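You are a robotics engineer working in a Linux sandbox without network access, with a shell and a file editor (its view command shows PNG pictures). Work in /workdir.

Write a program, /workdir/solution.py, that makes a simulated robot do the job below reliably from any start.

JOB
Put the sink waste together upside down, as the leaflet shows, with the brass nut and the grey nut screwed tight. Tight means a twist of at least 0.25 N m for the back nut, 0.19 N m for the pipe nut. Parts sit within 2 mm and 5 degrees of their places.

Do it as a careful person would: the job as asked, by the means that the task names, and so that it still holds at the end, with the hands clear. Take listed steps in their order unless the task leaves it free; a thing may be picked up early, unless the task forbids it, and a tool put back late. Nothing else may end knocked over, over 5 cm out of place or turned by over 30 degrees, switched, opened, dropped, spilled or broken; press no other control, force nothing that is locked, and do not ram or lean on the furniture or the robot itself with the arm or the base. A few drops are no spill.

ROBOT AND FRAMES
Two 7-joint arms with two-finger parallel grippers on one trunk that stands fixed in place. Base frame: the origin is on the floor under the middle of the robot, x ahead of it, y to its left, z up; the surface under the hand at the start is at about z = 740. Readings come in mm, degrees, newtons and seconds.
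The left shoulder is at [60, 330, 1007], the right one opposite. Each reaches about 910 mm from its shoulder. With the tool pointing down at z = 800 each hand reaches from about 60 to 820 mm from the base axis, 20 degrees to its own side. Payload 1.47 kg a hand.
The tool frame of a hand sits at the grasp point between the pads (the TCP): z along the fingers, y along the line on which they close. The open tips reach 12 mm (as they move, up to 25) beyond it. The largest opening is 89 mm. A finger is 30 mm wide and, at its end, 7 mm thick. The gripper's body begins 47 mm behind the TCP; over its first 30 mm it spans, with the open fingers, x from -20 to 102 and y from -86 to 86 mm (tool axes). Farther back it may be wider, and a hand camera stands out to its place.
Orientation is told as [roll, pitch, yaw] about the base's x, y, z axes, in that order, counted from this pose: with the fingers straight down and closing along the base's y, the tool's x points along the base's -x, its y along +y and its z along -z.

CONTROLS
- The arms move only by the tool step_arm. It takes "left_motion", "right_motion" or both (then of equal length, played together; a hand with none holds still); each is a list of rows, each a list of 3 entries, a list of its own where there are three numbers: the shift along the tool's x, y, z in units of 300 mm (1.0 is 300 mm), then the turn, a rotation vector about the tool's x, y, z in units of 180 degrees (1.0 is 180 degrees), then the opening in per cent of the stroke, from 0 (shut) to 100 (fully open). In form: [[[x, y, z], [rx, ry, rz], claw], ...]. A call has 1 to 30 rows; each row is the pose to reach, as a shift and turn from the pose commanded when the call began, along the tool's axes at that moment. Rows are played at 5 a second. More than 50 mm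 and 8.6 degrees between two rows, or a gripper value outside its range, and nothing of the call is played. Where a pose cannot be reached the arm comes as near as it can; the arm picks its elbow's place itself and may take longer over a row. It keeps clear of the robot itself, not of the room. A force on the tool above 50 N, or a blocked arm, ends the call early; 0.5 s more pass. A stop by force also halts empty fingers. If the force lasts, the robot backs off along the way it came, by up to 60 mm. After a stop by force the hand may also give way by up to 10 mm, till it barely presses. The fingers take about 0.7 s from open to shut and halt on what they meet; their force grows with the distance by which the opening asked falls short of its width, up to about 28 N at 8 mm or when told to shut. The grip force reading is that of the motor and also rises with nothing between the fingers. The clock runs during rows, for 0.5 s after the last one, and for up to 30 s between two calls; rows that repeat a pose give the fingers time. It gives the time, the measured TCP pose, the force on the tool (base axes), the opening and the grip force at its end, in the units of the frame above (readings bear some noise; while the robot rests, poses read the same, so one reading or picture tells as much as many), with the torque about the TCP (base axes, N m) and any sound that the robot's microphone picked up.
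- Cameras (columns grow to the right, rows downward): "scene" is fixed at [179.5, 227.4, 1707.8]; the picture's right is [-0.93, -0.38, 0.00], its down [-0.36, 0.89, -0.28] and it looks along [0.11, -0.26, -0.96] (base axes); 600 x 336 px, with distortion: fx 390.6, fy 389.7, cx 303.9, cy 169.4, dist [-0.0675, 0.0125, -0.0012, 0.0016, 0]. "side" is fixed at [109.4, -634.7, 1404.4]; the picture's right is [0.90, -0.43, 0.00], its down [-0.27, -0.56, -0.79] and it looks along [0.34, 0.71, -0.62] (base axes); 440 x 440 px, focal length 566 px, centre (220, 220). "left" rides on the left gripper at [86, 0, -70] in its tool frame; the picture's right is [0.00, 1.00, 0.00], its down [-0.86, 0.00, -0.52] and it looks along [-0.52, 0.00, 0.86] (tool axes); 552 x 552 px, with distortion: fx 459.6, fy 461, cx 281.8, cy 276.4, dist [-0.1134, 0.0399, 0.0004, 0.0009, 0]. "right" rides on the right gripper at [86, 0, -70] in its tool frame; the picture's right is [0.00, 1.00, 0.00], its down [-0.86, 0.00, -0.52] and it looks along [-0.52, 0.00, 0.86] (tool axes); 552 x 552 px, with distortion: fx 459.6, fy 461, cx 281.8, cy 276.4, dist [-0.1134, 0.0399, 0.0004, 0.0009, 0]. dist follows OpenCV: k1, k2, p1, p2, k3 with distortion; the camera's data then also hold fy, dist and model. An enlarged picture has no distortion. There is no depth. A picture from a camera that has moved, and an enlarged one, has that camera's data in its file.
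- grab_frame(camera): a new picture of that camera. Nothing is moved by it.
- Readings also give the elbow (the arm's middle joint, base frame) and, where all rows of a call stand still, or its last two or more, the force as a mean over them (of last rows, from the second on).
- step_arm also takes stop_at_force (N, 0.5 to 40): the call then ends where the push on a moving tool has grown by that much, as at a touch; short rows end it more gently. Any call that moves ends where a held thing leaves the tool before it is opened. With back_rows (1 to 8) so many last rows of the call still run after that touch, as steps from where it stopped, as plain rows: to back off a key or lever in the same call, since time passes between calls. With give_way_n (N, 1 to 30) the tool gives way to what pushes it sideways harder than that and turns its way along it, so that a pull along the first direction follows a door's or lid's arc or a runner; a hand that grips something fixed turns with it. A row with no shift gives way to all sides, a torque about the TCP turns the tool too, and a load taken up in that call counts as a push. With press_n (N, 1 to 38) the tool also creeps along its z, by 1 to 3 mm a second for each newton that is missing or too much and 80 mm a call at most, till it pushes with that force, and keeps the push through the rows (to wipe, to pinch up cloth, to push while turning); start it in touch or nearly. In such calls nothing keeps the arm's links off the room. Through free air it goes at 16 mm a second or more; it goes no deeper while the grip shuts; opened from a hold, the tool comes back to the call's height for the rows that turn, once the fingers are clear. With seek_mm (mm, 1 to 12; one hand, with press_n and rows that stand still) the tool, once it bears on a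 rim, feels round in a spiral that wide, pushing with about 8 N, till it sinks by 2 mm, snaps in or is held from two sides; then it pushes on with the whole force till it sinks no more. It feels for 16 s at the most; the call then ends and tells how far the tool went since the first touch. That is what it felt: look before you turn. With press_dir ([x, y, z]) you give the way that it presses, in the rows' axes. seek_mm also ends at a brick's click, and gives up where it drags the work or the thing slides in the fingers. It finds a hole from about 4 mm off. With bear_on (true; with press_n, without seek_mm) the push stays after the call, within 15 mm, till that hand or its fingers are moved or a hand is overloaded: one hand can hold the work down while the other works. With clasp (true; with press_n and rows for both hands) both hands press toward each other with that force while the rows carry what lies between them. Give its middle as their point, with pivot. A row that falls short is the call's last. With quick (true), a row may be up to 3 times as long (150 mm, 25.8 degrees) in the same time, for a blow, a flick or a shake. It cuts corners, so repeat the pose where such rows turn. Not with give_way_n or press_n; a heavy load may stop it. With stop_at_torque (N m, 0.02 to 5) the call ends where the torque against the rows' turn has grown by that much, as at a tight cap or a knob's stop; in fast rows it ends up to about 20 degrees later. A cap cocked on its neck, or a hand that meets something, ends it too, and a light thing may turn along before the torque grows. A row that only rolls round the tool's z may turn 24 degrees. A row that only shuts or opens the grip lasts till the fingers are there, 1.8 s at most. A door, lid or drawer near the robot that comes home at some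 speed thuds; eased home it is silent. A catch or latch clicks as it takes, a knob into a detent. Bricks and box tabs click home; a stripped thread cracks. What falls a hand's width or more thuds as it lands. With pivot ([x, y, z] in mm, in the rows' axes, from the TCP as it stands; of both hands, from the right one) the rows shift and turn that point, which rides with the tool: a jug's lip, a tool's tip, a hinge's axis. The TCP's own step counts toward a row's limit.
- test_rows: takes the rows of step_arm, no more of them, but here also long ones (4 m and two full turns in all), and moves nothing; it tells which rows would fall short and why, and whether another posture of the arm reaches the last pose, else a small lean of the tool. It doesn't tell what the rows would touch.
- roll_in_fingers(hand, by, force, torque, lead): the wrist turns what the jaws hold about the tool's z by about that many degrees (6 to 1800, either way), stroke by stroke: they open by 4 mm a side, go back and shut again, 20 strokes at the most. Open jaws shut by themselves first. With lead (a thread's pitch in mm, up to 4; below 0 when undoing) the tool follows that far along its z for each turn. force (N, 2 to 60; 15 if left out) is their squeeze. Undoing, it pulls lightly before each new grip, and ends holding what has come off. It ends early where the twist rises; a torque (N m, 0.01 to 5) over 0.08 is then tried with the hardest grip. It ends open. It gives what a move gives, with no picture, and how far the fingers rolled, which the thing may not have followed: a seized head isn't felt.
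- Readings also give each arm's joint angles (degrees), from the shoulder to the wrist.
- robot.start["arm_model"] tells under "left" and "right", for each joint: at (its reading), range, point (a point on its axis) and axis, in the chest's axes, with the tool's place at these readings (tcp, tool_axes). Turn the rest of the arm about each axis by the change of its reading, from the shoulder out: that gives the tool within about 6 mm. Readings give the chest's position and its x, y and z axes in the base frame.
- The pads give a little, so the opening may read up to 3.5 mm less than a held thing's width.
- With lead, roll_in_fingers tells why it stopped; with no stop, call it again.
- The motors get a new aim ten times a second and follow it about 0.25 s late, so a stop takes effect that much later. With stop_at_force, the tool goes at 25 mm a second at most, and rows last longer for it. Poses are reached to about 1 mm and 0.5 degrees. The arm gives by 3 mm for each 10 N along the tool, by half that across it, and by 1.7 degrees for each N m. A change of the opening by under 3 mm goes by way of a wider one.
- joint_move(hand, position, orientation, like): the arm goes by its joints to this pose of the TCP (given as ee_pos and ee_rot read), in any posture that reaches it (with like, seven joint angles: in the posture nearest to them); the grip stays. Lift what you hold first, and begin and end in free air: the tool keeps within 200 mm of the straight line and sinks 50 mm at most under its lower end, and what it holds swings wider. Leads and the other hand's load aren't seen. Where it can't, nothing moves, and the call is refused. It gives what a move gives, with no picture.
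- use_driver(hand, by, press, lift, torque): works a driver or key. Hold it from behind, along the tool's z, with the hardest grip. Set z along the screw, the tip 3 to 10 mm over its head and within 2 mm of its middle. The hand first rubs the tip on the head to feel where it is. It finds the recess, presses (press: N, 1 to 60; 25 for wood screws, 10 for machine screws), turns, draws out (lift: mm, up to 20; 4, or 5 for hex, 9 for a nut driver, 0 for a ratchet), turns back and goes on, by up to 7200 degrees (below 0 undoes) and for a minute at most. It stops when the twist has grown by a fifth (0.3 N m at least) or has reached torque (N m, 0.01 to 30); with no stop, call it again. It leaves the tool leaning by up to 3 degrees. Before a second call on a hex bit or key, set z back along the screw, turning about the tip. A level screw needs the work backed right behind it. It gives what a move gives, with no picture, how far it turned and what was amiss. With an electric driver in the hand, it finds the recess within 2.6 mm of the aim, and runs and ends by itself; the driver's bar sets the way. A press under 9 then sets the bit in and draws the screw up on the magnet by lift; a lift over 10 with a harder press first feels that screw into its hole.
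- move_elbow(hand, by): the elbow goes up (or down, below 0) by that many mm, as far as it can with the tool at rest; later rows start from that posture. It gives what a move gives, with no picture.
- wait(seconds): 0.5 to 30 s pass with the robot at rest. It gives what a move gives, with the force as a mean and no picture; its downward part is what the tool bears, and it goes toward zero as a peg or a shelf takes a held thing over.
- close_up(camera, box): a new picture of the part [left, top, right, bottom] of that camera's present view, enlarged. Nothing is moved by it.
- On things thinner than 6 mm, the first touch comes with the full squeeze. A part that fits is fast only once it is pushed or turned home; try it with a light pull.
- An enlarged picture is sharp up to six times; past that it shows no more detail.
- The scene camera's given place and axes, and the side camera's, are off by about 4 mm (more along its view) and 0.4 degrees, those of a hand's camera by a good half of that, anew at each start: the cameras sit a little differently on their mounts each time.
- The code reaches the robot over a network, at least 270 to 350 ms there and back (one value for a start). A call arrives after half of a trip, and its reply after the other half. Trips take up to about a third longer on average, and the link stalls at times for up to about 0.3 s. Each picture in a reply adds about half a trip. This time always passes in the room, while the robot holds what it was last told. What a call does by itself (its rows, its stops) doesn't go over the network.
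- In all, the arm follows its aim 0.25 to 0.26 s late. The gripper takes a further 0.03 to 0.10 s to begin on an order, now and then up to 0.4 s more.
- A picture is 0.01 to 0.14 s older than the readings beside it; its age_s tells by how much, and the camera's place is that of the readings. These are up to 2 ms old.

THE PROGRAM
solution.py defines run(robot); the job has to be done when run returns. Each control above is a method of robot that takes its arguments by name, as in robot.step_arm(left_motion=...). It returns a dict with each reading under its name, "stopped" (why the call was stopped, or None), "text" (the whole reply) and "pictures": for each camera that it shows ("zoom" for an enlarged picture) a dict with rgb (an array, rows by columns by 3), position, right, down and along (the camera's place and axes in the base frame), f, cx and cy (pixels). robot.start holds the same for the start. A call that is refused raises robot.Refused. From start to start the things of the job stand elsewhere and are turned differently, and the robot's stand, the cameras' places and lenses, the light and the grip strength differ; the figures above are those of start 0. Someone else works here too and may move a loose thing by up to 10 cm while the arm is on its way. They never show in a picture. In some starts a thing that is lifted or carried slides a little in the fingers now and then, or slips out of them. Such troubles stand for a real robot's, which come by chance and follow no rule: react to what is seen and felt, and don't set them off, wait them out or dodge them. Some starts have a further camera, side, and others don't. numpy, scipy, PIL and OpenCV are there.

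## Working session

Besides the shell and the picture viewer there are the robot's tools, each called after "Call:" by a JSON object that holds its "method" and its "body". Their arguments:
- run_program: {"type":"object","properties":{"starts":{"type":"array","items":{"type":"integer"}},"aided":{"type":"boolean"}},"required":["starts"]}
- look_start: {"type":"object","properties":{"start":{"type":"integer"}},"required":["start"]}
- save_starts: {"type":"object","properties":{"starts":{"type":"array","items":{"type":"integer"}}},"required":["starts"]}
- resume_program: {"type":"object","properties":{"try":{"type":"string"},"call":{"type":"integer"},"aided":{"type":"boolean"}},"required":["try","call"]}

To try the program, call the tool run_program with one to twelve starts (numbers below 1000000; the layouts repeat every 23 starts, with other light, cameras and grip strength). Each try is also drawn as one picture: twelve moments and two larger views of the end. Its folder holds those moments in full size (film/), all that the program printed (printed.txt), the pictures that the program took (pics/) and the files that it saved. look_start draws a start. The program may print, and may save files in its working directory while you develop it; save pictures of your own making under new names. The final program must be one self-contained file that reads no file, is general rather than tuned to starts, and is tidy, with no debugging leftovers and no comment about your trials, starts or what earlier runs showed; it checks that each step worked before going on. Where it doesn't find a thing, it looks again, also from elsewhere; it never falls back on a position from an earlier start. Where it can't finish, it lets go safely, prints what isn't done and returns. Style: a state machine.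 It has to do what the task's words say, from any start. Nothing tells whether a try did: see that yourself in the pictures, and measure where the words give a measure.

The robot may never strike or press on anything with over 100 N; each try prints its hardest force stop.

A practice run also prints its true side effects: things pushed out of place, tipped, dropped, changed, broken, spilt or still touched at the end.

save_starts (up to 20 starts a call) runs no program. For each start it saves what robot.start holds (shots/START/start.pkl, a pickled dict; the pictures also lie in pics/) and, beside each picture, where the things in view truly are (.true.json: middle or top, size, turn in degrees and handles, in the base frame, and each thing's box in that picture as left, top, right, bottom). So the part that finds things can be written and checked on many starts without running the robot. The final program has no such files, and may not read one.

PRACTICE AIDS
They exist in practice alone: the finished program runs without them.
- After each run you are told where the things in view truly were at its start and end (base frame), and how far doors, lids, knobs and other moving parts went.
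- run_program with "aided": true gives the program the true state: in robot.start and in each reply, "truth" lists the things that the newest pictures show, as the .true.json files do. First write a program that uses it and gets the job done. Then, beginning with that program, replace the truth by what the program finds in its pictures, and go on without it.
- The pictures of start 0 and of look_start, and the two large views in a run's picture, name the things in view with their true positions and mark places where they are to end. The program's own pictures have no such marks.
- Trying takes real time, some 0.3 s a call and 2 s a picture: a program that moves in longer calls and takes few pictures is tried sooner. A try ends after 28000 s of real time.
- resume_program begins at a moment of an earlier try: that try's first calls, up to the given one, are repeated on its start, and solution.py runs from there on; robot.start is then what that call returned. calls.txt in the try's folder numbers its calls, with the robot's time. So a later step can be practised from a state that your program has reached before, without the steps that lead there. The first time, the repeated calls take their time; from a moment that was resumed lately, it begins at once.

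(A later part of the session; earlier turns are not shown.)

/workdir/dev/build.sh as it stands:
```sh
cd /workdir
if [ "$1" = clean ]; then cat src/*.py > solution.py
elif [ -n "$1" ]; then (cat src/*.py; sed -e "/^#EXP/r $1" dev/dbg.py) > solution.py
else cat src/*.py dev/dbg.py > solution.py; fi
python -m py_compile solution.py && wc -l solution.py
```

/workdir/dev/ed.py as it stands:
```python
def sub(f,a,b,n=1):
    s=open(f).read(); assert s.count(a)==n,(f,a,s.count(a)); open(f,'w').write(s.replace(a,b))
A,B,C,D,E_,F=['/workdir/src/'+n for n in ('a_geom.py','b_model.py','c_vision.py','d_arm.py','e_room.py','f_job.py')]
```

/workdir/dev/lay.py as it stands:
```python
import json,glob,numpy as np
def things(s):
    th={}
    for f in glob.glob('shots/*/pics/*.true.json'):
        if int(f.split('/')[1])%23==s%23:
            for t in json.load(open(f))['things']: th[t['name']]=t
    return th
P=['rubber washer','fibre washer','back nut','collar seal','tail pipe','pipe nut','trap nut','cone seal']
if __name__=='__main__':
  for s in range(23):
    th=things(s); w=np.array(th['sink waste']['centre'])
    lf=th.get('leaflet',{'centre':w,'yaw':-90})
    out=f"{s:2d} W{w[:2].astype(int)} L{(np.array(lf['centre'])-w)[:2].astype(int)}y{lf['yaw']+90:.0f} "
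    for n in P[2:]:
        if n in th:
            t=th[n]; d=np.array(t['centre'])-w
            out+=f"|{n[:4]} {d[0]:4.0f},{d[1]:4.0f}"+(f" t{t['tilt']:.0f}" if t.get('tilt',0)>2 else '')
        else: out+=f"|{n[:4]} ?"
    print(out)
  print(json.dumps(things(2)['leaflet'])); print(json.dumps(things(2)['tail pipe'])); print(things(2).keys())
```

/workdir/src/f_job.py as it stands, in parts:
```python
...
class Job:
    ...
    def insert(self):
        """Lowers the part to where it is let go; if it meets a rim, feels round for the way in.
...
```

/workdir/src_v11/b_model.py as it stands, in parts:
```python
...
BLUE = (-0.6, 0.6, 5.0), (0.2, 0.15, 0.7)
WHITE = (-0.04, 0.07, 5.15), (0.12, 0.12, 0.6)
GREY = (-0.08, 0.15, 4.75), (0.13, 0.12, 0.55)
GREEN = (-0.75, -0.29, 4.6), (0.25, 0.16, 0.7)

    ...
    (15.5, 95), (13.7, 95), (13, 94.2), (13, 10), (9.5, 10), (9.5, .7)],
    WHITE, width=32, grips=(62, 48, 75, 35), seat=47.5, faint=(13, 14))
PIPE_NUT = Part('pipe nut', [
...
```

```bash
cd /workdir && sed -n 331,640p src/f_job.py
```

```text
            sighting = best([sighting, self.spot_anyhow(self.arm.look(), part)])
        if sighting.score < SEEN or (sighting.score < CLEAR and np.linalg.norm(sighting.pose.p - planned.p) > 15):
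            del room.poses[part]
            return self.again(self.find_part)
        room.note(part, sighting.pose)
        pose = room.poses[part]
        self.tool = Pose(pose.p, swing(planned.z, pose.z) @ planned.R) @ planned.inverse() @ choice.tool
        changed = np.linalg.norm(part.middle(pose) - part.middle(planned)) > 5 or angle_between(pose.z, planned.z) > 6
        if changed or room.crowding(self.tool, part.gaps, [part]) > choice.cost + 3:
            return self.again(self.approach)
        return self.grasp

    def make_room(self):
        """Turns to what is in the hand's way: the stack, or a loose part that is then set down elsewhere."""
        part, room = self.part, self.room
        points, skip = part.points(room.poses[part]), room.stack * room.is_over_stack(part)
        gaps = {other: other.distance(pose, points) for other, pose in room.others(part, *skip)}
        near = [other for other in gaps if gaps[other] < 40]
        if self.repeats > 3 or not near:
            del room.poses[part]
            raise Trouble(f'there is no way to take the {part.name}')
        nearest = min(near, key=lambda other: gaps[other] + 15 * (other in room.stack) + 10 * self.plan.chance())
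        if nearest in room.stack:
            return self.again(self.shift_stack)
        self.part = nearest
        return self.again(self.approach)

    def shift_stack(self):
        """Slides the stack a little away from the part."""
        room, handle = self.room, self.room.handle
        hold = feasible(self.plan.pick(self.arms, handle), 'take the stack')
        arm, shift = hold.arm, self.plan.retreat(self.part, hold).tool.p - hold.tool.p
        self.surround(handle, hold)
        arm.follow([0])
        start = arm.pose
        if self.holds(handle):
            arm.move(arm.aim.shifted(shift), step=5, stop_at_force=15)
        room.move_stack(room.foot + arm.pose.p - start.p)
        arm.open(handle.opening)
        return self.find_stack

    def grasp(self):
        """Shuts the fingers in two stages: they reach farther as they close, and empty ones would hit the floor."""
        arm, part = self.arm, self.part
        short = self.lower(self.tool, arm.pose.p[2] - self.tool.p[2] - 14, force=6, step=5)
        if short > 2.5:
            raise Trouble(f'the hand met something over the {part.name}')
        for steps in ([arm.aim.shifted(UP * 0.8 * bool(short)), part.width - 10], [0]):
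            if arm.follow(steps) or not self.holds(part):
                arm.open(part.opening)
                raise Trouble(f'the fingers did not close on the {part.name}')
        self.grip = self.room.poses.pop(part).inverse() @ arm.pose
        return self.align

    def align(self):
        """Holds the part over the stack and measures the two against each other in one picture."""
        arm, part, room, anchor = self.arm, self.part, self.room, self.room.anchor
        fittings = self.plan.fittings(arm, part, self.grip)
        if not fittings or part is not room.missing[0]:
            return self.set_down
        self.carry(self.plan.hover(self.plan.nearest(fittings), part, self.grip))
        expected = arm.pose @ self.grip.inverse()
        view = arm.look(np.vstack([part.points(expected), anchor.points(room.poses[anchor])]), margin=8)
        held = self.see_held(view, expected)
        self.grip = held.inverse() @ view.hand
        sighting = self.see_stacked(anchor, view=view)
        if sighting.score < SEEN:
            raise Trouble('the stack is not where it was')
        shift = anchor.top(sighting.pose) - room.mouth
        room.move_stack(room.mouth + shift)
        if max(np.linalg.norm(shift), np.linalg.norm(held.p - expected.p), angle_between(held.z, UP)) > 5:
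            return self.again(self.align)
        self.tool = Pose(room.mouth + UP * shift[2], swing(held.z, UP) @ held.R) @ self.grip
        return self.insert

    def see_held(self, view, expected):
        """The pose of the part in the fingers, where it may have slid or swung, or be the wrong way up."""
        part = self.part
        sighting = refine(view, part, expected)
        if sighting.score < CLEAR:
            touch = view.hand.to_world(UP * (tip_reach(part.width) - 5))
            poses = [expected.turned(view.hand.R[:, 1] * angle, touch).shifted(view.hand.R @ [x, 0, z])
                     for angle in (0, -14, 14, -28, 28) for x in (-7, 0, 7) for z in (-6, 0, 6, 12)]
            poses += [part.centred(part.middle(expected), -expected.z)] * (part not in WASHERS)
            sighting = best([sighting, best_of(view, part, poses)])
        if sighting.score < SEEN:
            raise Trouble(f'the {part.name} is not to be seen in the fingers')
        if part is PIPE:
            unswung = best_of(view, part, [expected], freedom=RISING)
            sighting = unswung if unswung.score > sighting.score - 0.05 else sighting
        return Pose(sighting.pose.p, swing(expected.z, sighting.pose.z) @ expected.R)

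    def insert(self):
        """Lowers the part to where it is let go; if it meets a rim, feels round for the way in.

        A ring that is pressed on the pipe's end would wedge there. So it is aligned anew if it meets
        that end, and never pulled back once it is past it.
        """
        arm, part, room = self.arm, self.part, self.room
        least, most = part.drop
        depth = room.mouth[2] - room.landing(part).p[2]
        lift = min(self.plan.lift(part, self.grip), most) if least else -2
        target = arm.pushing(self.tool, RIM_PUSH).at_height(self.tool.p[2] + lift - depth)
        allowed, force = (8, 7) if least else (most + 0.5 - lift, 12)
        short = self.lower(target, depth - lift + 4, force, step=2.5)
        if room.anchor is PIPE and short > depth - lift - part.height:
            raise Trouble(f'the {part.name} has met the end of the pipe')
        if short > allowed and self.holds(part):
            short = self.lower(arm.pose.shifted(-UP * short), short + 1, force, step=2.5)
        if short > allowed and self.holds(part):
            arm.seek()
        if not self.holds(part):
            raise Trouble(f'the {part.name} has left the fingers')
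        if room.anchor is not PIPE and arm.pose.p[2] - target.p[2] > allowed:
            raise Trouble(f'the {part.name} sticks on its way down')
        room.move_stack(room.foot + arm.pose.p - self.tool.p)
        self.let_go()
        return self.check

    def check(self):
        """Looks whether the part has come down to its place."""
        part, room = self.part, self.room
        self.face_stack(part)
        if part in room.stack:
            return self.check_nut
        sighting, landing = self.see_landed(part), room.landing(part)
        if sighting.score < SEEN:
            if room.is_over_stack(part):
                del room.poses[part]
                raise Trouble(f'the {part.name} is not on the stack')
            return self.choose
        off = part.middle(sighting.pose) - part.middle(landing)
        askew = angle_between(sighting.pose.z, UP) > (2.5 if part is CONE else 6)
        if askew or np.linalg.norm(flat(off)) > 5 or abs(off[2]) > 3:
            room.note(part, sighting.pose)
            wedged = part is CONE and np.linalg.norm(off) < (18 if self.repeats < 3 else 13)
            return self.again(self.shake_down if wedged else self.approach)
        room.poses[part] = landing
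        room.stack.append(part)
        room.move_stack(part.middle(sighting.pose))
        return self.advance()

    def shake_down(self):
        """Lifts the trap nut a little and lowers it again, which rights a cone seal that is wedged inside."""
        self.surround(TRAP_NUT, feasible(self.plan.pick(self.arms, TRAP_NUT), 'take the trap nut'))
        low = self.arm.aim
        self.arm.follow([0, *(low.shifted(UP * rise) for rise in (2, 4, 6, 6, 4, 2, 0, -1, -1)), TRAP_NUT.opening])
        return self.check

    def set_down(self):
        """Puts the held part on the board, to take it anew. One that was on its head is tipped over by that."""
        choice = self.plan.free_spot(self.arms, self.arm, self.part, self.grip)
        self.carry(choice.tool.shifted(UP * HOVER))
        self.lower(choice.tool.shifted(-UP), 12, force=5, step=3)
        self.let_go()
        del self.room.poses[self.part]
        return self.again(self.check_top if self.setbacks else self.choose)

    def check_top(self):
        """Looks whether the part on top of the stack, if nothing holds it as yet, has been knocked off."""
        room, top = self.room, self.room.stack[-1]
        if top not in (room.marker, *self.tight):
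            self.face_stack(top)
            if self.see_stacked(top).score < SEEN < self.see_stacked(room.marker).score:
                del room.poses[room.stack.pop()]
        return self.choose

    # ---- screwing a nut on

    def reach_nut(self):
        """Closes the hand on the nut, at the start of a stroke."""
        choice, self.sweep = self.plan.stroke(self.arms, self.part)
        self.surround(self.part, choice)
        self.take_nut([])
        return self.screw

    def arc(self, pose, first, last, step):
        """The hand's poses on its way clockwise round the stack, from one angle to another."""
        angles = np.linspace(first, last, int(abs(last - first) / step) + 2)[1:]
        return [pose.turned(-UP * angle, self.room.foot) for angle in angles]

    def turned(self):
        """How far the hand has turned clockwise since the start of the stroke."""
        return (azimuth(self.tool.R[:, 1]) - azimuth(self.arm.pose.R[:, 1]) + 30) % 360 - 30

    def take_nut(self, way):
        """At the end of the way, grips the nut with a light push that keeps the waste from turning along."""
        if self.arm.follow([*way, 0, self.arm.pushing(self.tool, LIGHT_PUSH)], quick=True) or not self.holds(self.part):
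            raise Trouble(f'the fingers did not close on the {self.part.name}')

    def turn_nut(self, angle, step, push, torque):
        """Turns the hand clockwise while it pushes down; tells whether the twist grew to that torque."""
        poses = [self.arm.pushing(pose, push) for pose in self.arc(self.tool, 0, angle, step)]
        return 'torque' in self.arm.follow(poses, 0, stop_at_torque=torque)

    def swing_back(self):
        """Lets go of the nut, notes how far it has gone down, and takes it anew at the start of the stroke."""
        arm, nut, room, turned = self.arm, self.part, self.room, self.turned()
        sunk = UP * min(THREADS[nut].lead * turned / 360, room.poses[nut].p[2] - room.foot[2] - nut.seat)
        room.poses[nut], self.tool = room.poses[nut].shifted(-sunk), self.tool.shifted(-sunk)
        end = self.tool.turned(-UP * turned, room.foot).at_height(arm.pose.p[2])
        self.take_nut([end, end, nut.opening, *self.arc(self.tool, turned, 0, 16), self.tool, self.tool])

    def screw(self):
        """Runs the nut down, stroke by stroke, until the wrist has felt its seat twice running."""
        nut, room, stops = self.part, self.room, []
        turns = (room.poses[nut].p[2] - room.foot[2] - nut.seat) / THREADS[nut].lead + 1.5
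        while stops[-2:] != [True, True] and stops.count(False) * self.sweep < turns * 360:
            stops.append(self.turn_nut(self.sweep, 8.3, LIGHT_PUSH, 0.1))
            self.swing_back()
        return self.tighten

    def tread(self):
        """Sets the fingertips on top of the pipe nut, as they would slide down its sides.

        They stand beside the pipe and a little short of its middle, which keeps the palm off the pipe's end.
        """
        arm, axes, gap = self.arm, self.tool.R, PIPE.width + 5
        top = self.room.foot + UP * (PIPE_NUT.seat + PIPE_NUT.height) - 5 * unit(flat(self.tool.z))
        top = Pose(top - axes @ [-15, 0, tip_reach(gap)], axes)
        arm.follow([self.tool, self.tool, PIPE_NUT.opening, top.shifted(UP * 9), top.shifted(UP * 9), gap], 2)
        arm.settle(1)
        if not 2 < self.lower(top.shifted(-UP * 5), 10, force=5, step=2) < 9:
            raise Trouble('the fingertips do not land on the pipe nut')
        self.tool = top.at_height(arm.pose.p[2])

    def bear_down(self):
        """Presses the stack on the board, so that the waste does not turn along. Gives the push that this takes."""
        arm, wanted = self.arm, THREADS[self.part].press
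        push = 0.85 * wanted
        for _ in range(4):
            self.pass_through([arm.pushing(self.tool, push)], step=8, rest=3)
            sunk, felt = self.tool.p[2] - arm.pose.p[2], arm.read('mean force')[2]
            self.tool, push = self.tool.shifted(-UP * sunk), push - sunk / YIELD_DOWN
            if abs(felt - wanted) < 2 or push > MOST_PUSH - 2:
                break
            push = min(push * wanted / max(felt, 0.7 * wanted), MOST_PUSH)
        return push

    def twist(self, angle, torque):
        """Turns the pressed nut slowly, and tells whether it stood that torque."""
        stood = self.turn_nut(angle, 3, self.bear_down(), torque) or self.arm.read('wrist_torque')[2] > torque + 0.05
        self.tool = self.tool.turned(-UP * self.turned(), self.room.foot)
        self.arm.move(self.tool, step=10)
        return stood

    def tighten(self):
        """Turns the nut hard, and then tries whether it stands its twist."""
        thread = THREADS[self.part]
        if self.part is PIPE_NUT:
            self.tread()
        self.twist(min(self.sweep - 15, 30), thread.most_twist)
        if self.twist(15, 1.25 * thread.twist):
            self.tight.append(self.part)
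        self.arm.move(self.tool, self.tool.shifted(UP * 3), opening=self.part.opening)
        return self.check

    def check_nut(self):
        """Looks how far down its thread the nut is."""
        nut, room, tight = self.part, self.room, self.part in self.tight
        self.tight = [other for other in self.tight if other is not nut]
        sighting = self.see_stacked(nut)
        if sighting.score < SEEN:
            raise Trouble(f'the {nut.name} is not to be seen on the stack')
        room.move_stack(sighting.pose.p)
        height = np.clip(sighting.pose.p[2] - room.foot[2], nut.seat, THREADS[nut].start)
        if tight and height < nut.seat + 4:
            room.poses[nut] = Pose.along(room.foot + UP * nut.seat)
            self.tight.append(nut)
            return self.advance()
        room.poses[nut] = Pose.along(room.foot + UP * height)
        return self.again(self.reach_nut)

    # ---- the end, and troubles

    def finish(self):
        self.travel(self.arm, self.arm.home)
        print('The sink waste is put together, and both nuts are tight.')

    def recover(self):
        """Sees what the hand still holds, and goes on from what is then the case."""
        arm = self.arm
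        if self.grip and not self.holds(self.part):
            self.room.last_seen[self.part], self.grip = arm.pose @ self.grip.inverse(), None
        if arm.opening == 0 and not self.grip:
            arm.open(self.part.opening)
        if not (self.room.board and self.room.missing):
            return self.choose
        return self.find_stack if self.setbacks % 3 else self.set_down if self.grip else self.check_top

    def give_up(self):
        """Sets down what the hand holds, takes the hand away and tells what is left to do."""
        try:
            self.repeats = 0
            if self.recover() and self.grip:
                self.set_down()
            self.travel(self.arm, self.arm.home)
        except Trouble as trouble:
            print('Setback:', trouble)
        undone = [f'the {part.name} is not on' for part in self.room.missing]
        undone += [f'the {nut.name} is not tight' for nut in THREADS if nut not in self.tight]
        print('Not done:', '; '.join(undone or ['the hand is not parked']))


def run(robot):
    Job(robot).run()
```

```bash
cd /workdir && export OMP_NUM_THREADS=1 && cp -r src src_v12 && time python dev/p12.py 03 04 2>&1 | tail -40
```

```text
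('back nut', 'align', False) 117 colour [0.55 0.61 0.66 0.73] score [0.59 0.61 0.67 0.74]
('back nut', 'check', True) 123 colour [0.14 0.17 0.57 0.7 ] score [0.12 0.14 0.63 0.71]
('back nut', 'check_nut', True) 141 colour [0.5  0.65 0.71 0.8 ] score [0.57 0.61 0.65 0.74]
('collar seal', 'align', False) 167 colour [0.3  0.38 0.56 0.84] score [0.49 0.62 0.71 0.78]
('collar seal', 'align', True) 174 colour [0.38 0.63 0.78 0.87] score [0.43 0.51 0.58 0.68]
('collar seal', 'check', True) 116 colour [0.6  0.63 0.78 0.89] score [0.66 0.69 0.74 0.79]
('cone seal', 'align', False) 223 colour [0.54 0.6  0.65 0.74] score [0.73 0.76 0.81 0.87]
('cone seal', 'check', True) 117 colour [0.48 0.49 0.55 0.66] score [0.67 0.71 0.8  0.88]
('fibre washer', 'align', False) 123 colour [0.62 0.7  0.73 0.84] score [0.68 0.72 0.75 0.81]
('fibre washer', 'check', True) 124 colour [0.08 0.64 0.69 0.82] score [0.11 0.68 0.73 0.78]
('pipe nut', 'align', False) 123 colour [0.46 0.49 0.56 0.73] score [0.69 0.73 0.75 0.81]
('pipe nut', 'check', True) 151 colour [0.34 0.38 0.42 0.83] score [0.17 0.21 0.24 0.71]
('pipe nut', 'check_nut', True) 109 colour [0.57 0.6  0.64 0.86] score [0.62 0.65 0.68 0.76]
('rubber washer', 'align', False) 129 colour [0.31 0.43 0.5  0.67] score [0.53 0.64 0.73 0.79]
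('rubber washer', 'check', True) 177 colour [0.19 0.24 0.31 0.67] score [0.11 0.16 0.21 0.73]
('sink waste', 'align', True) 536 colour [0.47 0.56 0.62 0.75] score [0.51 0.61 0.65 0.72]
('sink waste', 'reach_nut', True) 140 colour [0.59 0.61 0.65 0.74] score [0.6  0.61 0.65 0.71]
('tail pipe', 'align', False) 189 colour [0.43 0.5  0.6  0.82] score [0.29 0.57 0.7  0.78]
('tail pipe', 'align', True) 490 colour [0.29 0.33 0.44 0.71] score [0.34 0.46 0.6  0.73]
('tail pipe', 'check', True) 116 colour [0.25 0.55 0.64 0.88] score [0.11 0.51 0.7  0.76]
('tail pipe', 'reach_nut', True) 111 colour [0.33 0.52 0.58 0.71] score [0.57 0.6  0.7  0.78]
('trap nut', 'align', False) 144 colour [0.45 0.49 0.54 0.68] score [0.61 0.64 0.67 0.72]
('trap nut', 'check', True) 122 colour [0.47 0.5  0.55 0.76] score [0.24 0.25 0.28 0.79]
real	0m55.349s
user	0m51.442s
sys	0m2.355s
```

```bash
cd /workdir && export OMP_NUM_THREADS=1 && python - <<'E'
import sys; sys.path.insert(0,'dev')
from ed import *
sub(B,"WHITE = (-0.04, 0.07, 5.15), (0.12, 0.12, 0.6)\n","WHITE = (-0.04, 0.07, 5.15), (0.12, 0.12, 0.6)\nSHADED_WHITE = (-0.05, 0.1, 5.15), (0.12, 0.16, 0.6)\n")
sub(B,"    WHITE, width=32,","    SHADED_WHITE, width=32,")
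E
python dev/p12.py 03 04 2>&1 | grep "tail pipe"; ls dev | head -100
```

```text
('tail pipe', 'align', False) 189 colour [0.53 0.55 0.62 0.81] score [0.29 0.57 0.7  0.78]
('tail pipe', 'align', True) 490 colour [0.35 0.42 0.55 0.73] score [0.34 0.46 0.6  0.73]
('tail pipe', 'check', True) 116 colour [0.26 0.55 0.72 0.87] score [0.11 0.51 0.7  0.76]
('tail pipe', 'reach_nut', True) 111 colour [0.32 0.51 0.58 0.71] score [0.57 0.6  0.7  0.78]
arm0.py
brief.sh
build.sh
col.pkl
col.py
collect.py
dbg.py
dump.py
e1.py
e2.py
e3.py
e4.py
e5.py
e6.py
e7.py
e8.py
ed.py
exp.py
exp_bias.py
exp_drop.py
exp_miss.py
exp_pick.py
exp_rel.py
exp_shift.py
exp_tread.py
explib.py
grid.py
k1.py
k2.py
k3.py
lay.py
lint.py
list.py
mock.py
mock0.log
model0.py
mont.py
mont2.py
mounts.pkl
nuts.py
ov.py
ov2.sh
p1.py
p10.py
p11.py
p12.py
p2.py
p3.py
p4.py
p5.py
p6.py
p7.py
p8.py
p9.py
prof.py
push.py
q1.py
rect.py
s1.py
s2.py
s3.py
s4.py
s5.py
s6.py
s7.py
s8.py
short.sh
show.py
slide.py
solution_collect.py
stiff.py
stiff2.py
t0.py
t1.py
t10.py
t2.py
t3.py
t3r.py
t4.py
t5.py
t6.py
t7.py
t8.py
t9.py
vis0.py
vl.py
vlib.py
```

```bash
cd /workdir && export OMP_NUM_THREADS=1 && sh dev/build.sh clean && python dev/lint.py 2>&1 | tail -15; time python dev/mock.py 0:12 2>&1 | tail -20; sh dev/build.sh clean
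```

```text
1901 solution.py
UNDEFINED self in top
UNDEFINED pose in top
unused globals ['run']
unknown attributes ['R', '_replace', 'most_twist', 'p', 'pitch', 'score']
unused attributes ['__init__', '__matmul__', 'spot_cost', 'way', 'way_cost']
long lines []
== 0 L0 ok t644 cpu24 approaches 8 setdowns 0  
== 1 L1 ok t630 cpu20 approaches 9 setdowns 0  
== 2 L2 ok t643 cpu21 approaches 8 setdowns 0  
== 3 L3 ok t643 cpu25 approaches 8 setdowns 0  
== 4 L4 ok t633 cpu21 approaches 8 setdowns 0  
== 5 L5 ok t630 cpu24 approaches 8 setdowns 0  
== 6 L6 ok t646 cpu30 approaches 8 setdowns 0  
== 7 L7 ok t650 cpu29 approaches 8 setdowns 0  
== 8 L8 ok t631 cpu25 approaches 8 setdowns 0  
== 9 L9 ok t627 cpu27 approaches 8 setdowns 0  
== 10 L10 ok t637 cpu24 approaches 9 setdowns 0  
== 11 L11 ok t631 cpu22 approaches 8 setdowns 0  
1901 solution.py
real	2m31.538s
user	4m36.729s
sys	0m0.397s
```

Call:
{"method": "run_program", "body": {"starts": [204,205,206,207,208,209,210,211,212,213,214,215]}}

```text
start 204: the program ran to its end; ended at 735 s after 294 calls; force stops 0; side effects: none; picture: runs/049_start204/film.png
truly, at the start (base frame, mm): rubber washer middle [580.0, 125.0, 758.0], turned -90.0 degrees; fibre washer middle [485.0, 125.0, 758.0], turned -90.0 degrees; collar seal middle [447.0, -120.0, 755.0], turned -140.0 degrees; tail pipe middle [607.0, -228.0, 795.0], turned -126.0 degrees; trap nut middle [638.0, -41.0, 756.0], turned -5.0 degrees; cone seal middle [388.0, -186.0, 747.0], turned 176.0 degrees; back nut middle [575.0, 37.0, 755.0], turned -90.0 degrees; pipe nut middle [433.0, -30.0, 761.0], turned -153.0 degrees; teal cloth middle [533.0, 284.0, 758.0]; sink waste middle [530.0, -60.0, 771.0], turned -90.0 degrees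; parts board middle [530.0, -60.0, 748.0], turned -90.0 degrees; orange towel middle [774.0, 296.0, 760.0]
truly, at the end (base frame, mm): rubber washer middle [527.0, -58.0, 753.0], turned -176.0 degrees; fibre washer middle [527.0, -57.0, 758.0], turned 139.0 degrees; collar seal middle [526.0, -58.0, 794.0], turned 135.0 degrees; tail pipe middle [526.0, -58.0, 843.0], turned 179.0 degrees; trap nut middle [526.0, -58.0, 819.0], turned -35.0 degrees; cone seal middle [526.0, -58.0, 820.0], turned -155.0 degrees; back nut middle [527.0, -59.0, 767.0], turned 163.0 degrees; pipe nut middle [527.0, -59.0, 796.0], turned 138.0 degrees; divider middle [540.0, -600.0, 774.0], turned 0.0 degrees; divider middle [540.0, -645.0, 774.0], turned 0.0 degrees; divider middle [540.0, -690.0, 774.0], turned 0.0 degrees; slotted block middle [540.0, -645.0, 749.0], turned 0.0 degrees
The sink waste is put together, and both nuts are tight.

start 205: the program ran to its end; ended at 703 s after 289 calls; force stops 0; side effects: none; picture: runs/049_start205/film.png
truly, at the start (base frame, mm): rubber washer middle [530.0, 175.0, 758.0], turned -90.0 degrees; fibre washer middle [435.0, 175.0, 758.0], turned -90.0 degrees; collar seal middle [567.0, 55.0, 755.0], turned 10.0 degrees; tail pipe middle [493.0, -123.0, 795.0], turned -153.0 degrees; trap nut middle [537.0, -213.0, 758.0], turned 94.0 degrees; cone seal middle [366.0, 63.0, 752.0], turned -60.0 degrees; back nut middle [578.0, -20.0, 755.0], turned 94.0 degrees; pipe nut middle [388.0, -188.0, 761.0], turned 42.0 degrees; sink waste middle [480.0, -10.0, 771.0], turned -90.0 degrees; teal cloth middle [483.0, 334.0, 758.0]; parts board middle [480.0, -10.0, 748.0], turned -90.0 degrees; linen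 tray middle [580.0, -390.0, 763.0], turned -90.0 degrees; leaflet middle [755.0, -36.0, 873.0], turned -86.0 degrees; orange towel middle [724.0, 346.0, 760.0]
truly, at the end (base frame, mm): rubber washer middle [475.0, -4.0, 753.0], turned -176.0 degrees; fibre washer middle [475.0, -4.0, 758.0], turned -163.0 degrees; collar seal middle [475.0, -4.0, 794.0], turned -59.0 degrees; tail pipe middle [474.0, -5.0, 843.0], turned 153.0 degrees; trap nut middle [475.0, -4.0, 819.0], turned 63.0 degrees; cone seal middle [474.0, -5.0, 820.0], turned -104.0 degrees; back nut middle [475.0, -5.0, 767.0], turned 15.0 degrees; pipe nut middle [475.0, -5.0, 796.0], turned 3.0 degrees; divider middle [490.0, -550.0, 774.0], turned 0.0 degrees; divider middle [490.0, -595.0, 774.0], turned 0.0 degrees; divider middle [490.0, -640.0, 774.0], turned 0.0 degrees; slotted block middle [490.0, -595.0, 749.0], turned 0.0 degrees; teal cloth middle [483.0, 334.0, 758.0]
The sink waste is put together, and both nuts are tight.

start 206: the program ran to its end; ended at 751 s after 310 calls; force stops 0; side effects: none; picture: runs/049_start206/film.png
truly, at the start (base frame, mm): rubber washer middle [480.0, 225.0, 758.0], turned -90.0 degrees; fibre washer middle [385.0, 225.0, 758.0], turned -90.0 degrees; collar seal middle [546.0, 116.0, 748.0], turned 95.0 degrees; tail pipe middle [278.0, 18.0, 758.0], turned 95.0 degrees; trap nut middle [454.0, -175.0, 758.0], turned -107.0 degrees; cone seal middle [529.0, 11.0, 755.0], turned 77.0 degrees; back nut middle [320.0, 107.0, 754.0], turned 168.0 degrees; pipe nut middle [346.0, -137.0, 761.0], turned -30.0 degrees; sink waste middle [430.0, 40.0, 771.0], turned -90.0 degrees; teal cloth middle [433.0, 384.0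, 758.0]; parts board middle [430.0, 40.0, 748.0], turned -90.0 degrees; leaflet middle [704.0, 31.0, 873.0], turned -97.0 degrees; linen tray middle [530.0, -340.0, 763.0], turned -90.0 degrees; orange towel middle [674.0, 396.0, 760.0]
truly, at the end (base frame, mm): rubber washer middle [427.0, 35.0, 753.0], turned -166.0 degrees; fibre washer middle [426.0, 35.0, 758.0], turned 149.0 degrees; collar seal middle [427.0, 34.0, 794.0], turned 19.0 degrees; tail pipe middle [427.0, 34.0, 843.0], turned -71.0 degrees; trap nut middle [427.0, 34.0, 819.0], turned -60.0 degrees; cone seal middle [427.0, 34.0, 820.0], turned 179.0 degrees; back nut middle [427.0, 35.0, 767.0], turned 41.0 degrees; pipe nut middle [427.0, 35.0, 796.0], turned -31.0 degrees; divider middle [440.0, -500.0, 774.0], turned 0.0 degrees; divider middle [440.0, -545.0, 774.0], turned 0.0 degrees; divider middle [440.0, -590.0, 774.0], turned 0.0 degrees; slotted block middle [440.0, -545.0, 749.0], turned 0.0 degrees; teal cloth middle [433.0, 384.0, 758.0]; linen tray middle [530.0, -340.0, 763.0], turned -90.0 degrees
Setback: the cone seal has met the end of the pipe
The sink waste is put together, and both nuts are tight.

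start 207: the program ran to its end; ended at 749 s after 299 calls; force stops 0; side effects: none; picture: runs/049_start207/film.png
truly, at the start (base frame, mm): rubber washer middle [430.0, 175.0, 758.0], turned -90.0 degrees; fibre washer middle [335.0, 175.0, 758.0], turned -90.0 degrees; collar seal middle [236.0, 165.0, 747.0], turned 45.0 degrees; tail pipe middle [373.0, -180.0, 795.0], turned 45.0 degrees; trap nut middle [247.0, -183.0, 750.0], turned -47.0 degrees; cone seal middle [321.0, 93.0, 755.0], turned 125.0 degrees; back nut middle [425.0, 87.0, 755.0], turned -90.0 degrees; pipe nut middle [479.0, -26.0, 761.0], turned 148.0 degrees; teal cloth middle [383.0, 334.0, 758.0]; orange towel middle [624.0, 346.0, 760.0]; sink waste middle [380.0, -10.0, 771.0], turned -90.0 degrees; parts board middle [380.0, -10.0, 748.0], turned -90.0 degrees; leaflet middle [667.0, -13.0, 873.0], turned -91.0 degrees
truly, at the end (base frame, mm): rubber washer middle [380.0, -9.0, 753.0], turned -144.0 degrees; fibre washer middle [380.0, -9.0, 758.0], turned 171.0 degrees; collar seal middle [380.0, -9.0, 794.0], turned 14.0 degrees; tail pipe middle [380.0, -9.0, 843.0], turned 29.0 degrees; trap nut middle [380.0, -10.0, 819.0], turned -30.0 degrees; cone seal middle [380.0, -9.0, 820.0], turned 116.0 degrees; back nut middle [380.0, -9.0, 767.0], turned -134.0 degrees; pipe nut middle [380.0, -9.0, 796.0], turned 145.0 degrees; divider middle [390.0, -550.0, 774.0], turned 0.0 degrees; divider middle [390.0, -595.0, 774.0], turned 0.0 degrees; divider middle [390.0, -640.0, 774.0], turned 0.0 degrees; slotted block middle [390.0, -595.0, 749.0], turned 0.0 degrees; teal cloth middle [383.0, 334.0, 758.0]; linen tray middle [480.0, -390.0, 763.0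], turned -90.0 degrees
The sink waste is put together, and both nuts are tight.

start 208: the program ran to its end; ended at 730 s after 286 calls; force stops 0; side effects: none; picture: runs/049_start208/film.png
truly, at the start (base frame, mm): rubber washer middle [580.0, 125.0, 758.0], turned -90.0 degrees; fibre washer middle [485.0, 125.0, 758.0], turned -90.0 degrees; collar seal middle [399.0, 141.0, 747.0], turned -53.0 degrees; tail pipe middle [389.0, -280.0, 787.0], turned -146.0 degrees; trap nut middle [549.0, -162.0, 758.0], turned -23.0 degrees; cone seal middle [418.0, -124.0, 752.0], turned -74.0 degrees; back nut middle [575.0, 37.0, 755.0], turned -90.0 degrees; pipe nut middle [398.0, -22.0, 753.0], turned -171.0 degrees; teal cloth middle [533.0, 284.0, 758.0]; sink waste middle [530.0, -60.0, 771.0], turned -90.0 degrees; parts board middle [530.0, -60.0, 748.0], turned -90.0 degrees
truly, at the end (base frame, mm): rubber washer middle [524.0, -63.0, 753.0], turned 174.0 degrees; fibre washer middle [524.0, -64.0, 758.0], turned 144.0 degrees; collar seal middle [524.0, -63.0, 794.0], turned -141.0 degrees; tail pipe middle [524.0, -63.0, 843.0], turned -144.0 degrees; trap nut middle [524.0, -63.0, 819.0], turned -8.0 degrees; cone seal middle [523.0, -63.0, 820.0], turned -54.0 degrees; back nut middle [524.0, -63.0, 767.0], turned 167.0 degrees; pipe nut middle [524.0, -63.0, 796.0], turned 103.0 degrees; divider middle [540.0, -600.0, 774.0], turned 0.0 degrees; divider middle [540.0, -645.0, 774.0], turned 0.0 degrees; divider middle [540.0, -690.0, 774.0], turned 0.0 degrees; slotted block middle [540.0, -645.0, 749.0], turned 0.0 degrees
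The sink waste is put together, and both nuts are tight.

start 209: the program ran to its end; ended at 726 s after 301 calls; force stops 0; side effects: none; picture: runs/049_start209/film.png
truly, at the start (base frame, mm): rubber washer middle [430.0, 175.0, 758.0], turned -90.0 degrees; fibre washer middle [335.0, 175.0, 758.0], turned -90.0 degrees; collar seal middle [271.0, -95.0, 752.0], turned -78.0 degrees; tail pipe middle [529.0, -9.0, 758.0], turned -109.0 degrees; trap nut middle [359.0, -148.0, 758.0], turned 119.0 degrees; cone seal middle [238.0, -210.0, 747.0], turned -89.0 degrees; back nut middle [425.0, 87.0, 755.0], turned -90.0 degrees; pipe nut middle [273.0, 31.0, 759.0], turned 21.0 degrees; sink waste middle [380.0, -10.0, 771.0], turned -90.0 degrees; parts board middle [380.0, -10.0, 748.0], turned -90.0 degrees; teal cloth middle [383.0, 334.0, 758.0]; leaflet middle [680.0, -9.0, 873.0], turned -80.0 degrees
truly, at the end (base frame, mm): rubber washer middle [379.0, -11.0, 753.0], turned -171.0 degrees; fibre washer middle [379.0, -11.0, 758.0], turned 143.0 degrees; collar seal middle [378.0, -10.0, 794.0], turned -113.0 degrees; tail pipe middle [378.0, -10.0, 843.0], turned 157.0 degrees; trap nut middle [378.0, -10.0, 819.0], turned 120.0 degrees; cone seal middle [379.0, -11.0, 820.0], turned -44.0 degrees; back nut middle [378.0, -11.0, 767.0], turned -163.0 degrees; pipe nut middle [378.0, -11.0, 796.0], turned -43.0 degrees; divider middle [390.0, -550.0, 774.0], turned 0.0 degrees; divider middle [390.0, -595.0, 774.0], turned 0.0 degrees; divider middle [390.0, -640.0, 774.0], turned 0.0 degrees; slotted block middle [390.0, -595.0, 749.0], turned 0.0 degrees; teal cloth middle [383.0, 334.0, 758.0]; linen tray middle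 [480.0, -390.0, 763.0], turned -90.0 degrees
The sink waste is put together, and both nuts are tight.

start 210: the program ran to its end; ended at 745 s after 288 calls; force stops 0; side effects: none; picture: runs/049_start210/film.png
truly, at the start (base frame, mm): rubber washer middle [630.0, 75.0, 758.0], turned -90.0 degrees; fibre washer middle [535.0, 75.0, 758.0], turned -90.0 degrees; collar seal middle [473.0, -38.0, 753.0], turned -99.0 degrees; tail pipe middle [491.0, -299.0, 795.0], turned -62.0 degrees; trap nut middle [670.0, -111.0, 758.0], turned 9.0 degrees; cone seal middle [695.0, -302.0, 752.0], turned -81.0 degrees; back nut middle [625.0, -13.0, 755.0], turned -90.0 degrees; pipe nut middle [467.0, -141.0, 758.0], turned 103.0 degrees; teal cloth middle [583.0, 234.0, 758.0]; sink waste middle [580.0, -110.0, 771.0], turned -90.0 degrees; parts board middle [580.0, -110.0, 748.0], turned -90.0 degrees
truly, at the end (base frame, mm): rubber washer middle [575.0, -107.0, 753.0], turned 79.0 degrees; fibre washer middle [576.0, -108.0, 758.0], turned -177.0 degrees; collar seal middle [576.0, -108.0, 794.0], turned 128.0 degrees; tail pipe middle [576.0, -108.0, 843.0], turned -119.0 degrees; trap nut middle [575.0, -108.0, 819.0], turned 25.0 degrees; cone seal middle [576.0, -108.0, 820.0], turned -82.0 degrees; back nut middle [576.0, -108.0, 767.0], turned 177.0 degrees; pipe nut middle [576.0, -108.0, 796.0], turned 119.0 degrees; divider middle [590.0, -650.0, 774.0], turned 0.0 degrees
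The sink waste is put together, and both nuts are tight.

start 211: the program ran to its end; ended at 762 s after 302 calls; force stops 0; side effects: none; picture: runs/049_start211/film.png
truly, at the start (base frame, mm): rubber washer middle [430.0, 175.0, 758.0], turned -90.0 degrees; fibre washer middle [335.0, 175.0, 758.0], turned -90.0 degrees; collar seal middle [283.0, -49.0, 755.0], turned 109.0 degrees; tail pipe middle [464.0, -54.0, 795.0], turned 36.0 degrees; trap nut middle [468.0, -202.0, 758.0], turned -66.0 degrees; cone seal middle [351.0, -162.0, 755.0], turned -26.0 degrees; back nut middle [425.0, 87.0, 755.0], turned -90.0 degrees; pipe nut middle [262.0, -176.0, 758.0], turned 13.0 degrees; sink waste middle [380.0, -10.0, 771.0], turned -90.0 degrees; leaflet middle [660.0, -45.0, 873.0], turned -95.0 degrees; parts board middle [380.0, -10.0, 748.0], turned -90.0 degrees; teal cloth middle [383.0, 334.0, 758.0]; linen tray middle [480.0, -390.0, 763.0], turned -90.0 degrees; orange towel middle [624.0, 346.0, 760.0]
truly, at the end (base frame, mm): rubber washer middle [378.0, -12.0, 753.0], turned 165.0 degrees; fibre washer middle [379.0, -12.0, 758.0], turned 150.0 degrees; collar seal middle [379.0, -13.0, 794.0], turned 87.0 degrees; tail pipe middle [379.0, -12.0, 843.0], turned 12.0 degrees; trap nut middle [378.0, -12.0, 819.0], turned -36.0 degrees; cone seal middle [379.0, -12.0, 820.0], turned 1.0 degrees; back nut middle [379.0, -12.0, 767.0], turned -172.0 degrees; pipe nut middle [379.0, -12.0, 796.0], turned 5.0 degrees; divider middle [390.0, -550.0, 774.0], turned 0.0 degrees; divider middle [390.0, -595.0, 774.0], turned 0.0 degrees; divider middle [390.0, -640.0, 774.0], turned 0.0 degrees; slotted block middle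 [390.0, -595.0, 749.0], turned 0.0 degrees; teal cloth middle [383.0, 334.0, 758.0]; linen tray middle [480.0, -390.0, 763.0], turned -90.0 degrees
The sink waste is put together, and both nuts are tight.

start 212: the program ran to its end; ended at 1689 s after 705 calls; force stops 0; side effects: none; picture: runs/049_start212/film.png
truly, at the start (base frame, mm): rubber washer middle [430.0, 175.0, 758.0], turned -90.0 degrees; fibre washer middle [335.0, 175.0, 758.0], turned -90.0 degrees; collar seal middle [296.0, 6.0, 755.0], turned -117.0 degrees; tail pipe middle [229.0, -109.0, 787.0], turned -88.0 degrees; trap nut middle [416.0, -185.0, 758.0], turned 88.0 degrees; cone seal middle [269.0, -198.0, 752.0], turned 151.0 degrees; back nut middle [380.0, 85.0, 755.0], turned 16.0 degrees; pipe nut middle [484.0, -97.0, 760.0], turned 145.0 degrees; sink waste middle [380.0, -10.0, 771.0], turned -90.0 degrees; leaflet middle [643.0, -41.0, 873.0], turned -88.0 degrees; teal cloth middle [383.0, 334.0, 758.0]; parts board middle [380.0, -10.0, 748.0], turned -90.0 degrees; linen tray middle [480.0, -390.0, 763.0], turned -90.0 degrees; orange towel middle [624.0, 346.0, 760.0]
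truly, at the end (base frame, mm): rubber washer middle [379.0, -9.0, 753.0], turned -162.0 degrees; fibre washer middle [379.0, -10.0, 758.0], turned -135.0 degrees; collar seal middle [380.0, -10.0, 794.0], turned -151.0 degrees; tail pipe middle [380.0, -10.0, 843.0], turned -77.0 degrees; trap nut middle [380.0, -10.0, 819.0], turned 100.0 degrees; cone seal middle [380.0, -10.0, 820.0], turned -169.0 degrees; back nut middle [380.0, -10.0, 767.0], turned -49.0 degrees; pipe nut middle [380.0, -10.0, 796.0], turned 145.0 degrees; divider middle [390.0, -550.0, 774.0], turned 0.0 degrees; divider middle [390.0, -595.0, 774.0], turned 0.0 degrees; divider middle [390.0, -640.0, 774.0], turned 0.0 degrees; slotted block middle [390.0, -595.0, 749.0], turned 0.0 degrees; teal cloth middle [383.0, 334.0, 758.0]; linen tray middle [480.0, -390.0, 763.0], turned -90.0 degrees
Setback: the rubber washer is not to be seen
Setback: the rubber washer is not to be seen
Setback: the rubber washer is not to be seen
Setback: the rubber washer is not to be seen
Setback: the rubber washer is not to be seen
Setback: the rubber washer is not to be seen
Setback: the rubber washer is not to be seen
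Setback: the rubber washer is not to be seen
Setback: the rubber washer is not to be seen
The sink waste is put together, and both nuts are tight.

start 213: the program ran to its end; ended at 732 s after 288 calls; force stops 0; side effects: none; picture: runs/049_start213/film.png
truly, at the start (base frame, mm): rubber washer middle [430.0, 225.0, 758.0], turned -90.0 degrees; fibre washer middle [335.0, 225.0, 758.0], turned -90.0 degrees; collar seal middle [433.0, 140.0, 755.0], turned -100.0 degrees; tail pipe middle [524.0, -30.0, 758.0], turned 98.0 degrees; trap nut middle [393.0, -157.0, 758.0], turned -175.0 degrees; cone seal middle [310.0, -177.0, 755.0], turned -38.0 degrees; back nut middle [262.0, 55.0, 753.0], turned -46.0 degrees; pipe nut middle [305.0, -73.0, 761.0], turned -112.0 degrees; teal cloth middle [383.0, 384.0, 758.0]; orange towel middle [624.0, 396.0, 760.0]; sink waste middle [380.0, 40.0, 771.0], turned -90.0 degrees; parts board middle [380.0, 40.0, 748.0], turned -90.0 degrees; linen tray middle [480.0, -340.0, 763.0], turned -90.0 degrees; leaflet middle [665.0, 40.0, 873.0], turned -82.0 degrees
truly, at the end (base frame, mm): rubber washer middle [379.0, 40.0, 753.0], turned -164.0 degrees; fibre washer middle [379.0, 41.0, 758.0], turned 151.0 degrees; collar seal middle [379.0, 40.0, 794.0], turned -150.0 degrees; tail pipe middle [379.0, 39.0, 843.0], turned 60.0 degrees; trap nut middle [380.0, 40.0, 819.0], turned -128.0 degrees; cone seal middle [379.0, 39.0, 820.0], turned -29.0 degrees; back nut middle [379.0, 40.0, 767.0], turned -156.0 degrees; pipe nut middle [379.0, 40.0, 796.0], turned -173.0 degrees; divider middle [390.0, -500.0, 774.0], turned 0.0 degrees; divider middle [390.0, -545.0, 774.0], turned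 0.0 degrees; divider middle [390.0, -590.0, 774.0], turned 0.0 degrees; slotted block middle [390.0, -545.0, 749.0], turned 0.0 degrees; teal cloth middle [383.0, 384.0, 758.0]; linen tray middle [480.0, -340.0, 763.0], turned -90.0 degrees
The sink waste is put together, and both nuts are tight.

start 214: the program ran to its end; ended at 768 s after 301 calls; force stops 0; side effects: none; picture: runs/049_start214/film.png
truly, at the start (base frame, mm): rubber washer middle [480.0, 225.0, 758.0], turned -90.0 degrees; fibre washer middle [385.0, 225.0, 758.0], turned -90.0 degrees; collar seal middle [344.0, 125.0, 755.0], turned 178.0 degrees; tail pipe middle [268.0, -50.0, 758.0], turned 95.0 degrees; trap nut middle [522.0, -163.0, 758.0], turned 131.0 degrees; cone seal middle [433.0, -79.0, 755.0], turned -74.0 degrees; back nut middle [535.0, 93.0, 755.0], turned 177.0 degrees; pipe nut middle [308.0, -122.0, 757.0], turned -177.0 degrees; sink waste middle [430.0, 40.0, 771.0], turned -90.0 degrees; teal cloth middle [433.0, 384.0, 758.0]; parts board middle [430.0, 40.0, 748.0], turned -90.0 degrees; leaflet middle [696.0, 17.0, 873.0], turned -93.0 degrees; linen tray middle [530.0, -340.0, 763.0], turned -90.0 degrees
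truly, at the end (base frame, mm): rubber washer middle [430.0, 46.0, 753.0], turned 131.0 degrees; fibre washer middle [430.0, 46.0, 758.0], turned 85.0 degrees; collar seal middle [430.0, 45.0, 794.0], turned 166.0 degrees; tail pipe middle [430.0, 45.0, 843.0], turned 100.0 degrees; trap nut middle [430.0, 46.0, 819.0], turned 116.0 degrees; cone seal middle [430.0, 46.0, 820.0], turned -38.0 degrees; back nut middle [430.0, 44.0, 767.0], turned 31.0 degrees; pipe nut middle [430.0, 44.0, 796.0], turned -168.0 degrees; divider middle [440.0, -500.0, 774.0], turned 0.0 degrees; divider middle [440.0, -545.0, 774.0], turned 0.0 degrees; divider middle [440.0, -590.0, 774.0], turned 0.0 degrees; slotted block middle [440.0, -545.0, 749.0], turned 0.0 degrees; teal cloth middle [433.0, 384.0, 758.0]; linen tray middle [530.0, -340.0, 763.0], turned -90.0 degrees
The sink waste is put together, and both nuts are tight.

start 215: the program ran to its end; ended at 737 s after 285 calls; force stops 0; side effects: none; picture: runs/049_start215/film.png
truly, at the start (base frame, mm): rubber washer middle [580.0, 125.0, 758.0], turned -90.0 degrees; fibre washer middle [485.0, 125.0, 758.0], turned -90.0 degrees; collar seal middle [410.0, -95.0, 748.0], turned 102.0 degrees; tail pipe middle [392.0, -256.0, 787.0], turned 144.0 degrees; trap nut middle [615.0, -163.0, 758.0], turned 151.0 degrees; cone seal middle [405.0, -182.0, 747.0], turned 146.0 degrees; back nut middle [624.0, -47.0, 755.0], turned 72.0 degrees; pipe nut middle [396.0, 21.0, 753.0], turned -51.0 degrees; linen tray middle [630.0, -440.0, 763.0], turned -90.0 degrees; sink waste middle [530.0, -60.0, 771.0], turned -90.0 degrees; parts board middle [530.0, -60.0, 748.0], turned -90.0 degrees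; teal cloth middle [533.0, 284.0, 758.0]; leaflet middle [806.0, -67.0, 873.0], turned -88.0 degrees; divider middle [540.0, -600.0, 774.0], turned 0.0 degrees; divider middle [540.0, -645.0, 774.0], turned 0.0 degrees; slotted block middle [540.0, -645.0, 749.0], turned 0.0 degrees
truly, at the end (base frame, mm): rubber washer middle [526.0, -59.0, 753.0], turned 103.0 degrees; fibre washer middle [527.0, -59.0, 758.0], turned -168.0 degrees; collar seal middle [526.0, -58.0, 794.0], turned 18.0 degrees; tail pipe middle [526.0, -58.0, 843.0], turned 136.0 degrees; trap nut middle [526.0, -58.0, 819.0], turned 165.0 degrees; cone seal middle [527.0, -58.0, 820.0], turned 159.0 degrees; back nut middle [527.0, -59.0, 767.0], turned -27.0 degrees; pipe nut middle [527.0, -59.0, 796.0], turned -152.0 degrees; divider middle [540.0, -600.0, 774.0], turned 0.0 degrees; divider middle [540.0, -645.0, 774.0], turned 0.0 degrees; divider middle [540.0, -690.0, 774.0], turned 0.0 degrees; slotted block middle [540.0, -645.0, 749.0], turned 0.0 degrees
The sink waste is put together, and both nuts are tight.
```

```bash
cd /workdir; ls runs/049_start212 runs/049_start212/pics | head -80; ls runs/049_start212/pics | wc -l; sed -n 1,110p runs/049_start212/calls.txt | cut -c1-150
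```

```text
runs/049_start212:
calls.txt
film
film.png
pics
printed.txt
solution.py

runs/049_start212/pics:
000_left.json
000_left.png
000_right.json
000_right.png
000_scene.json
000_scene.png
000_side.json
000_side.png
004_right.json
004_right.png
005_zoom.json
005_zoom.png
007_zoom.json
007_zoom.png
011_zoom.json
011_zoom.png
015_zoom.json
015_zoom.png
019_zoom.json
019_zoom.png
022_zoom.json
022_zoom.png
025_zoom.json
025_zoom.png
030_zoom.json
030_zoom.png
032_zoom.json
032_zoom.png
036_zoom.json
036_zoom.png
040_zoom.json
040_zoom.png
042_zoom.json
042_zoom.png
045_zoom.json
045_zoom.png
048_left.json
048_left.png
050_left.json
050_left.png
053_left.json
053_left.png
054_zoom.json
054_zoom.png
055_zoom.json
055_zoom.png
056_zoom.json
056_zoom.png
058_zoom.json
058_zoom.png
059_zoom.json
059_zoom.png
062_left.json
062_left.png
063_zoom.json
063_zoom.png
064_zoom.json
064_zoom.png
067_left.json
067_left.png
068_zoom.json
068_zoom.png
069_zoom.json
069_zoom.png
072_left.json
072_left.png
073_zoom.json
073_zoom.png
076_left.json
076_left.png
077_zoom.json
694
1 3.2 s joint_move
2 5.5 s joint_move
3 5.9 s grab_frame
4 6.7 s close_up
5 10.3 s step_arm
6 10.7 s close_up
7 12.6 s step_arm
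8 14.7 s joint_move
9 15.1 s close_up
10 18.0 s joint_move
11 19.5 s step_arm
12 19.9 s close_up
13 22.0 s step_arm
14 24.7 s joint_move
15 25.0 s close_up
16 27.5 s joint_move
17 29.0 s step_arm
18 29.3 s close_up
19 32.0 s step_arm
20 32.4 s close_up
21 36.8 s joint_move
22 39.5 s joint_move
23 41.0 s step_arm
24 41.4 s close_up
25 44.1 s step_arm
26 44.4 s close_up
27 46.9 s joint_move
28 48.4 s step_arm
29 48.7 s close_up
30 50.8 s step_arm
31 53.4 s joint_move
32 53.8 s close_up
33 56.5 s step_arm
34 57.0 s close_up
35 59.9 s step_arm
36 60.3 s close_up
37 65.8 s joint_move
38 66.2 s grab_frame
39 68.2 s step_arm
40 68.6 s grab_frame
41 71.5 s joint_move
42 72.0 s grab_frame
43 73.1 s close_up
44 75.3 s close_up
45 76.6 s close_up
46 78.0 s close_up
47 80.3 s close_up
48 86.8 s step_arm
49 87.1 s grab_frame
50 88.2 s close_up
51 90.6 s close_up
52 96.4 s step_arm
53 96.9 s grab_frame
54 98.4 s close_up
55 100.5 s close_up
56 106.0 s step_arm
57 106.3 s grab_frame
58 109.1 s close_up
59 114.9 s step_arm
60 115.4 s grab_frame
61 119.9 s close_up
62 123.3 s step_arm
63 123.7 s grab_frame
64 125.8 s close_up
65 127.9 s close_up
66 131.2 s close_up
67 132.9 s close_up
68 138.7 s step_arm
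69 139.0 s grab_frame
70 143.7 s step_arm
71 144.0 s grab_frame
72 148.3 s step_arm
73 148.6 s grab_frame
74 153.2 s step_arm
75 153.7 s grab_frame
76 158.6 s step_arm
77 159.0 s grab_frame
78 163.6 s step_arm
79 164.0 s grab_frame
80 168.5 s step_arm
81 168.9 s grab_frame
82 169.7 s close_up
83 170.9 s close_up
84 172.2 s close_up
85 173.3 s close_up
86 176.8 s step_arm
87 177.2 s grab_frame
88 177.9 s close_up
89 181.2 s step_arm
90 182.9 s step_arm
91 183.3 s close_up
92 187.1 s step_arm
93 187.5 s grab_frame
94 188.5 s close_up
95 190.6 s close_up
96 191.7 s close_up
97 197.9 s step_arm
98 198.3 s grab_frame
99 199.3 s close_up
100 201.2 s close_up
101 207.0 s step_arm
102 207.4 s grab_frame
103 208.9 s close_up
104 210.9 s close_up
105 216.4 s step_arm
106 216.8 s grab_frame
107 222.5 s step_arm
108 222.9 s grab_frame
109 228.7 s step_arm
110 229.1 s grab_frame
```

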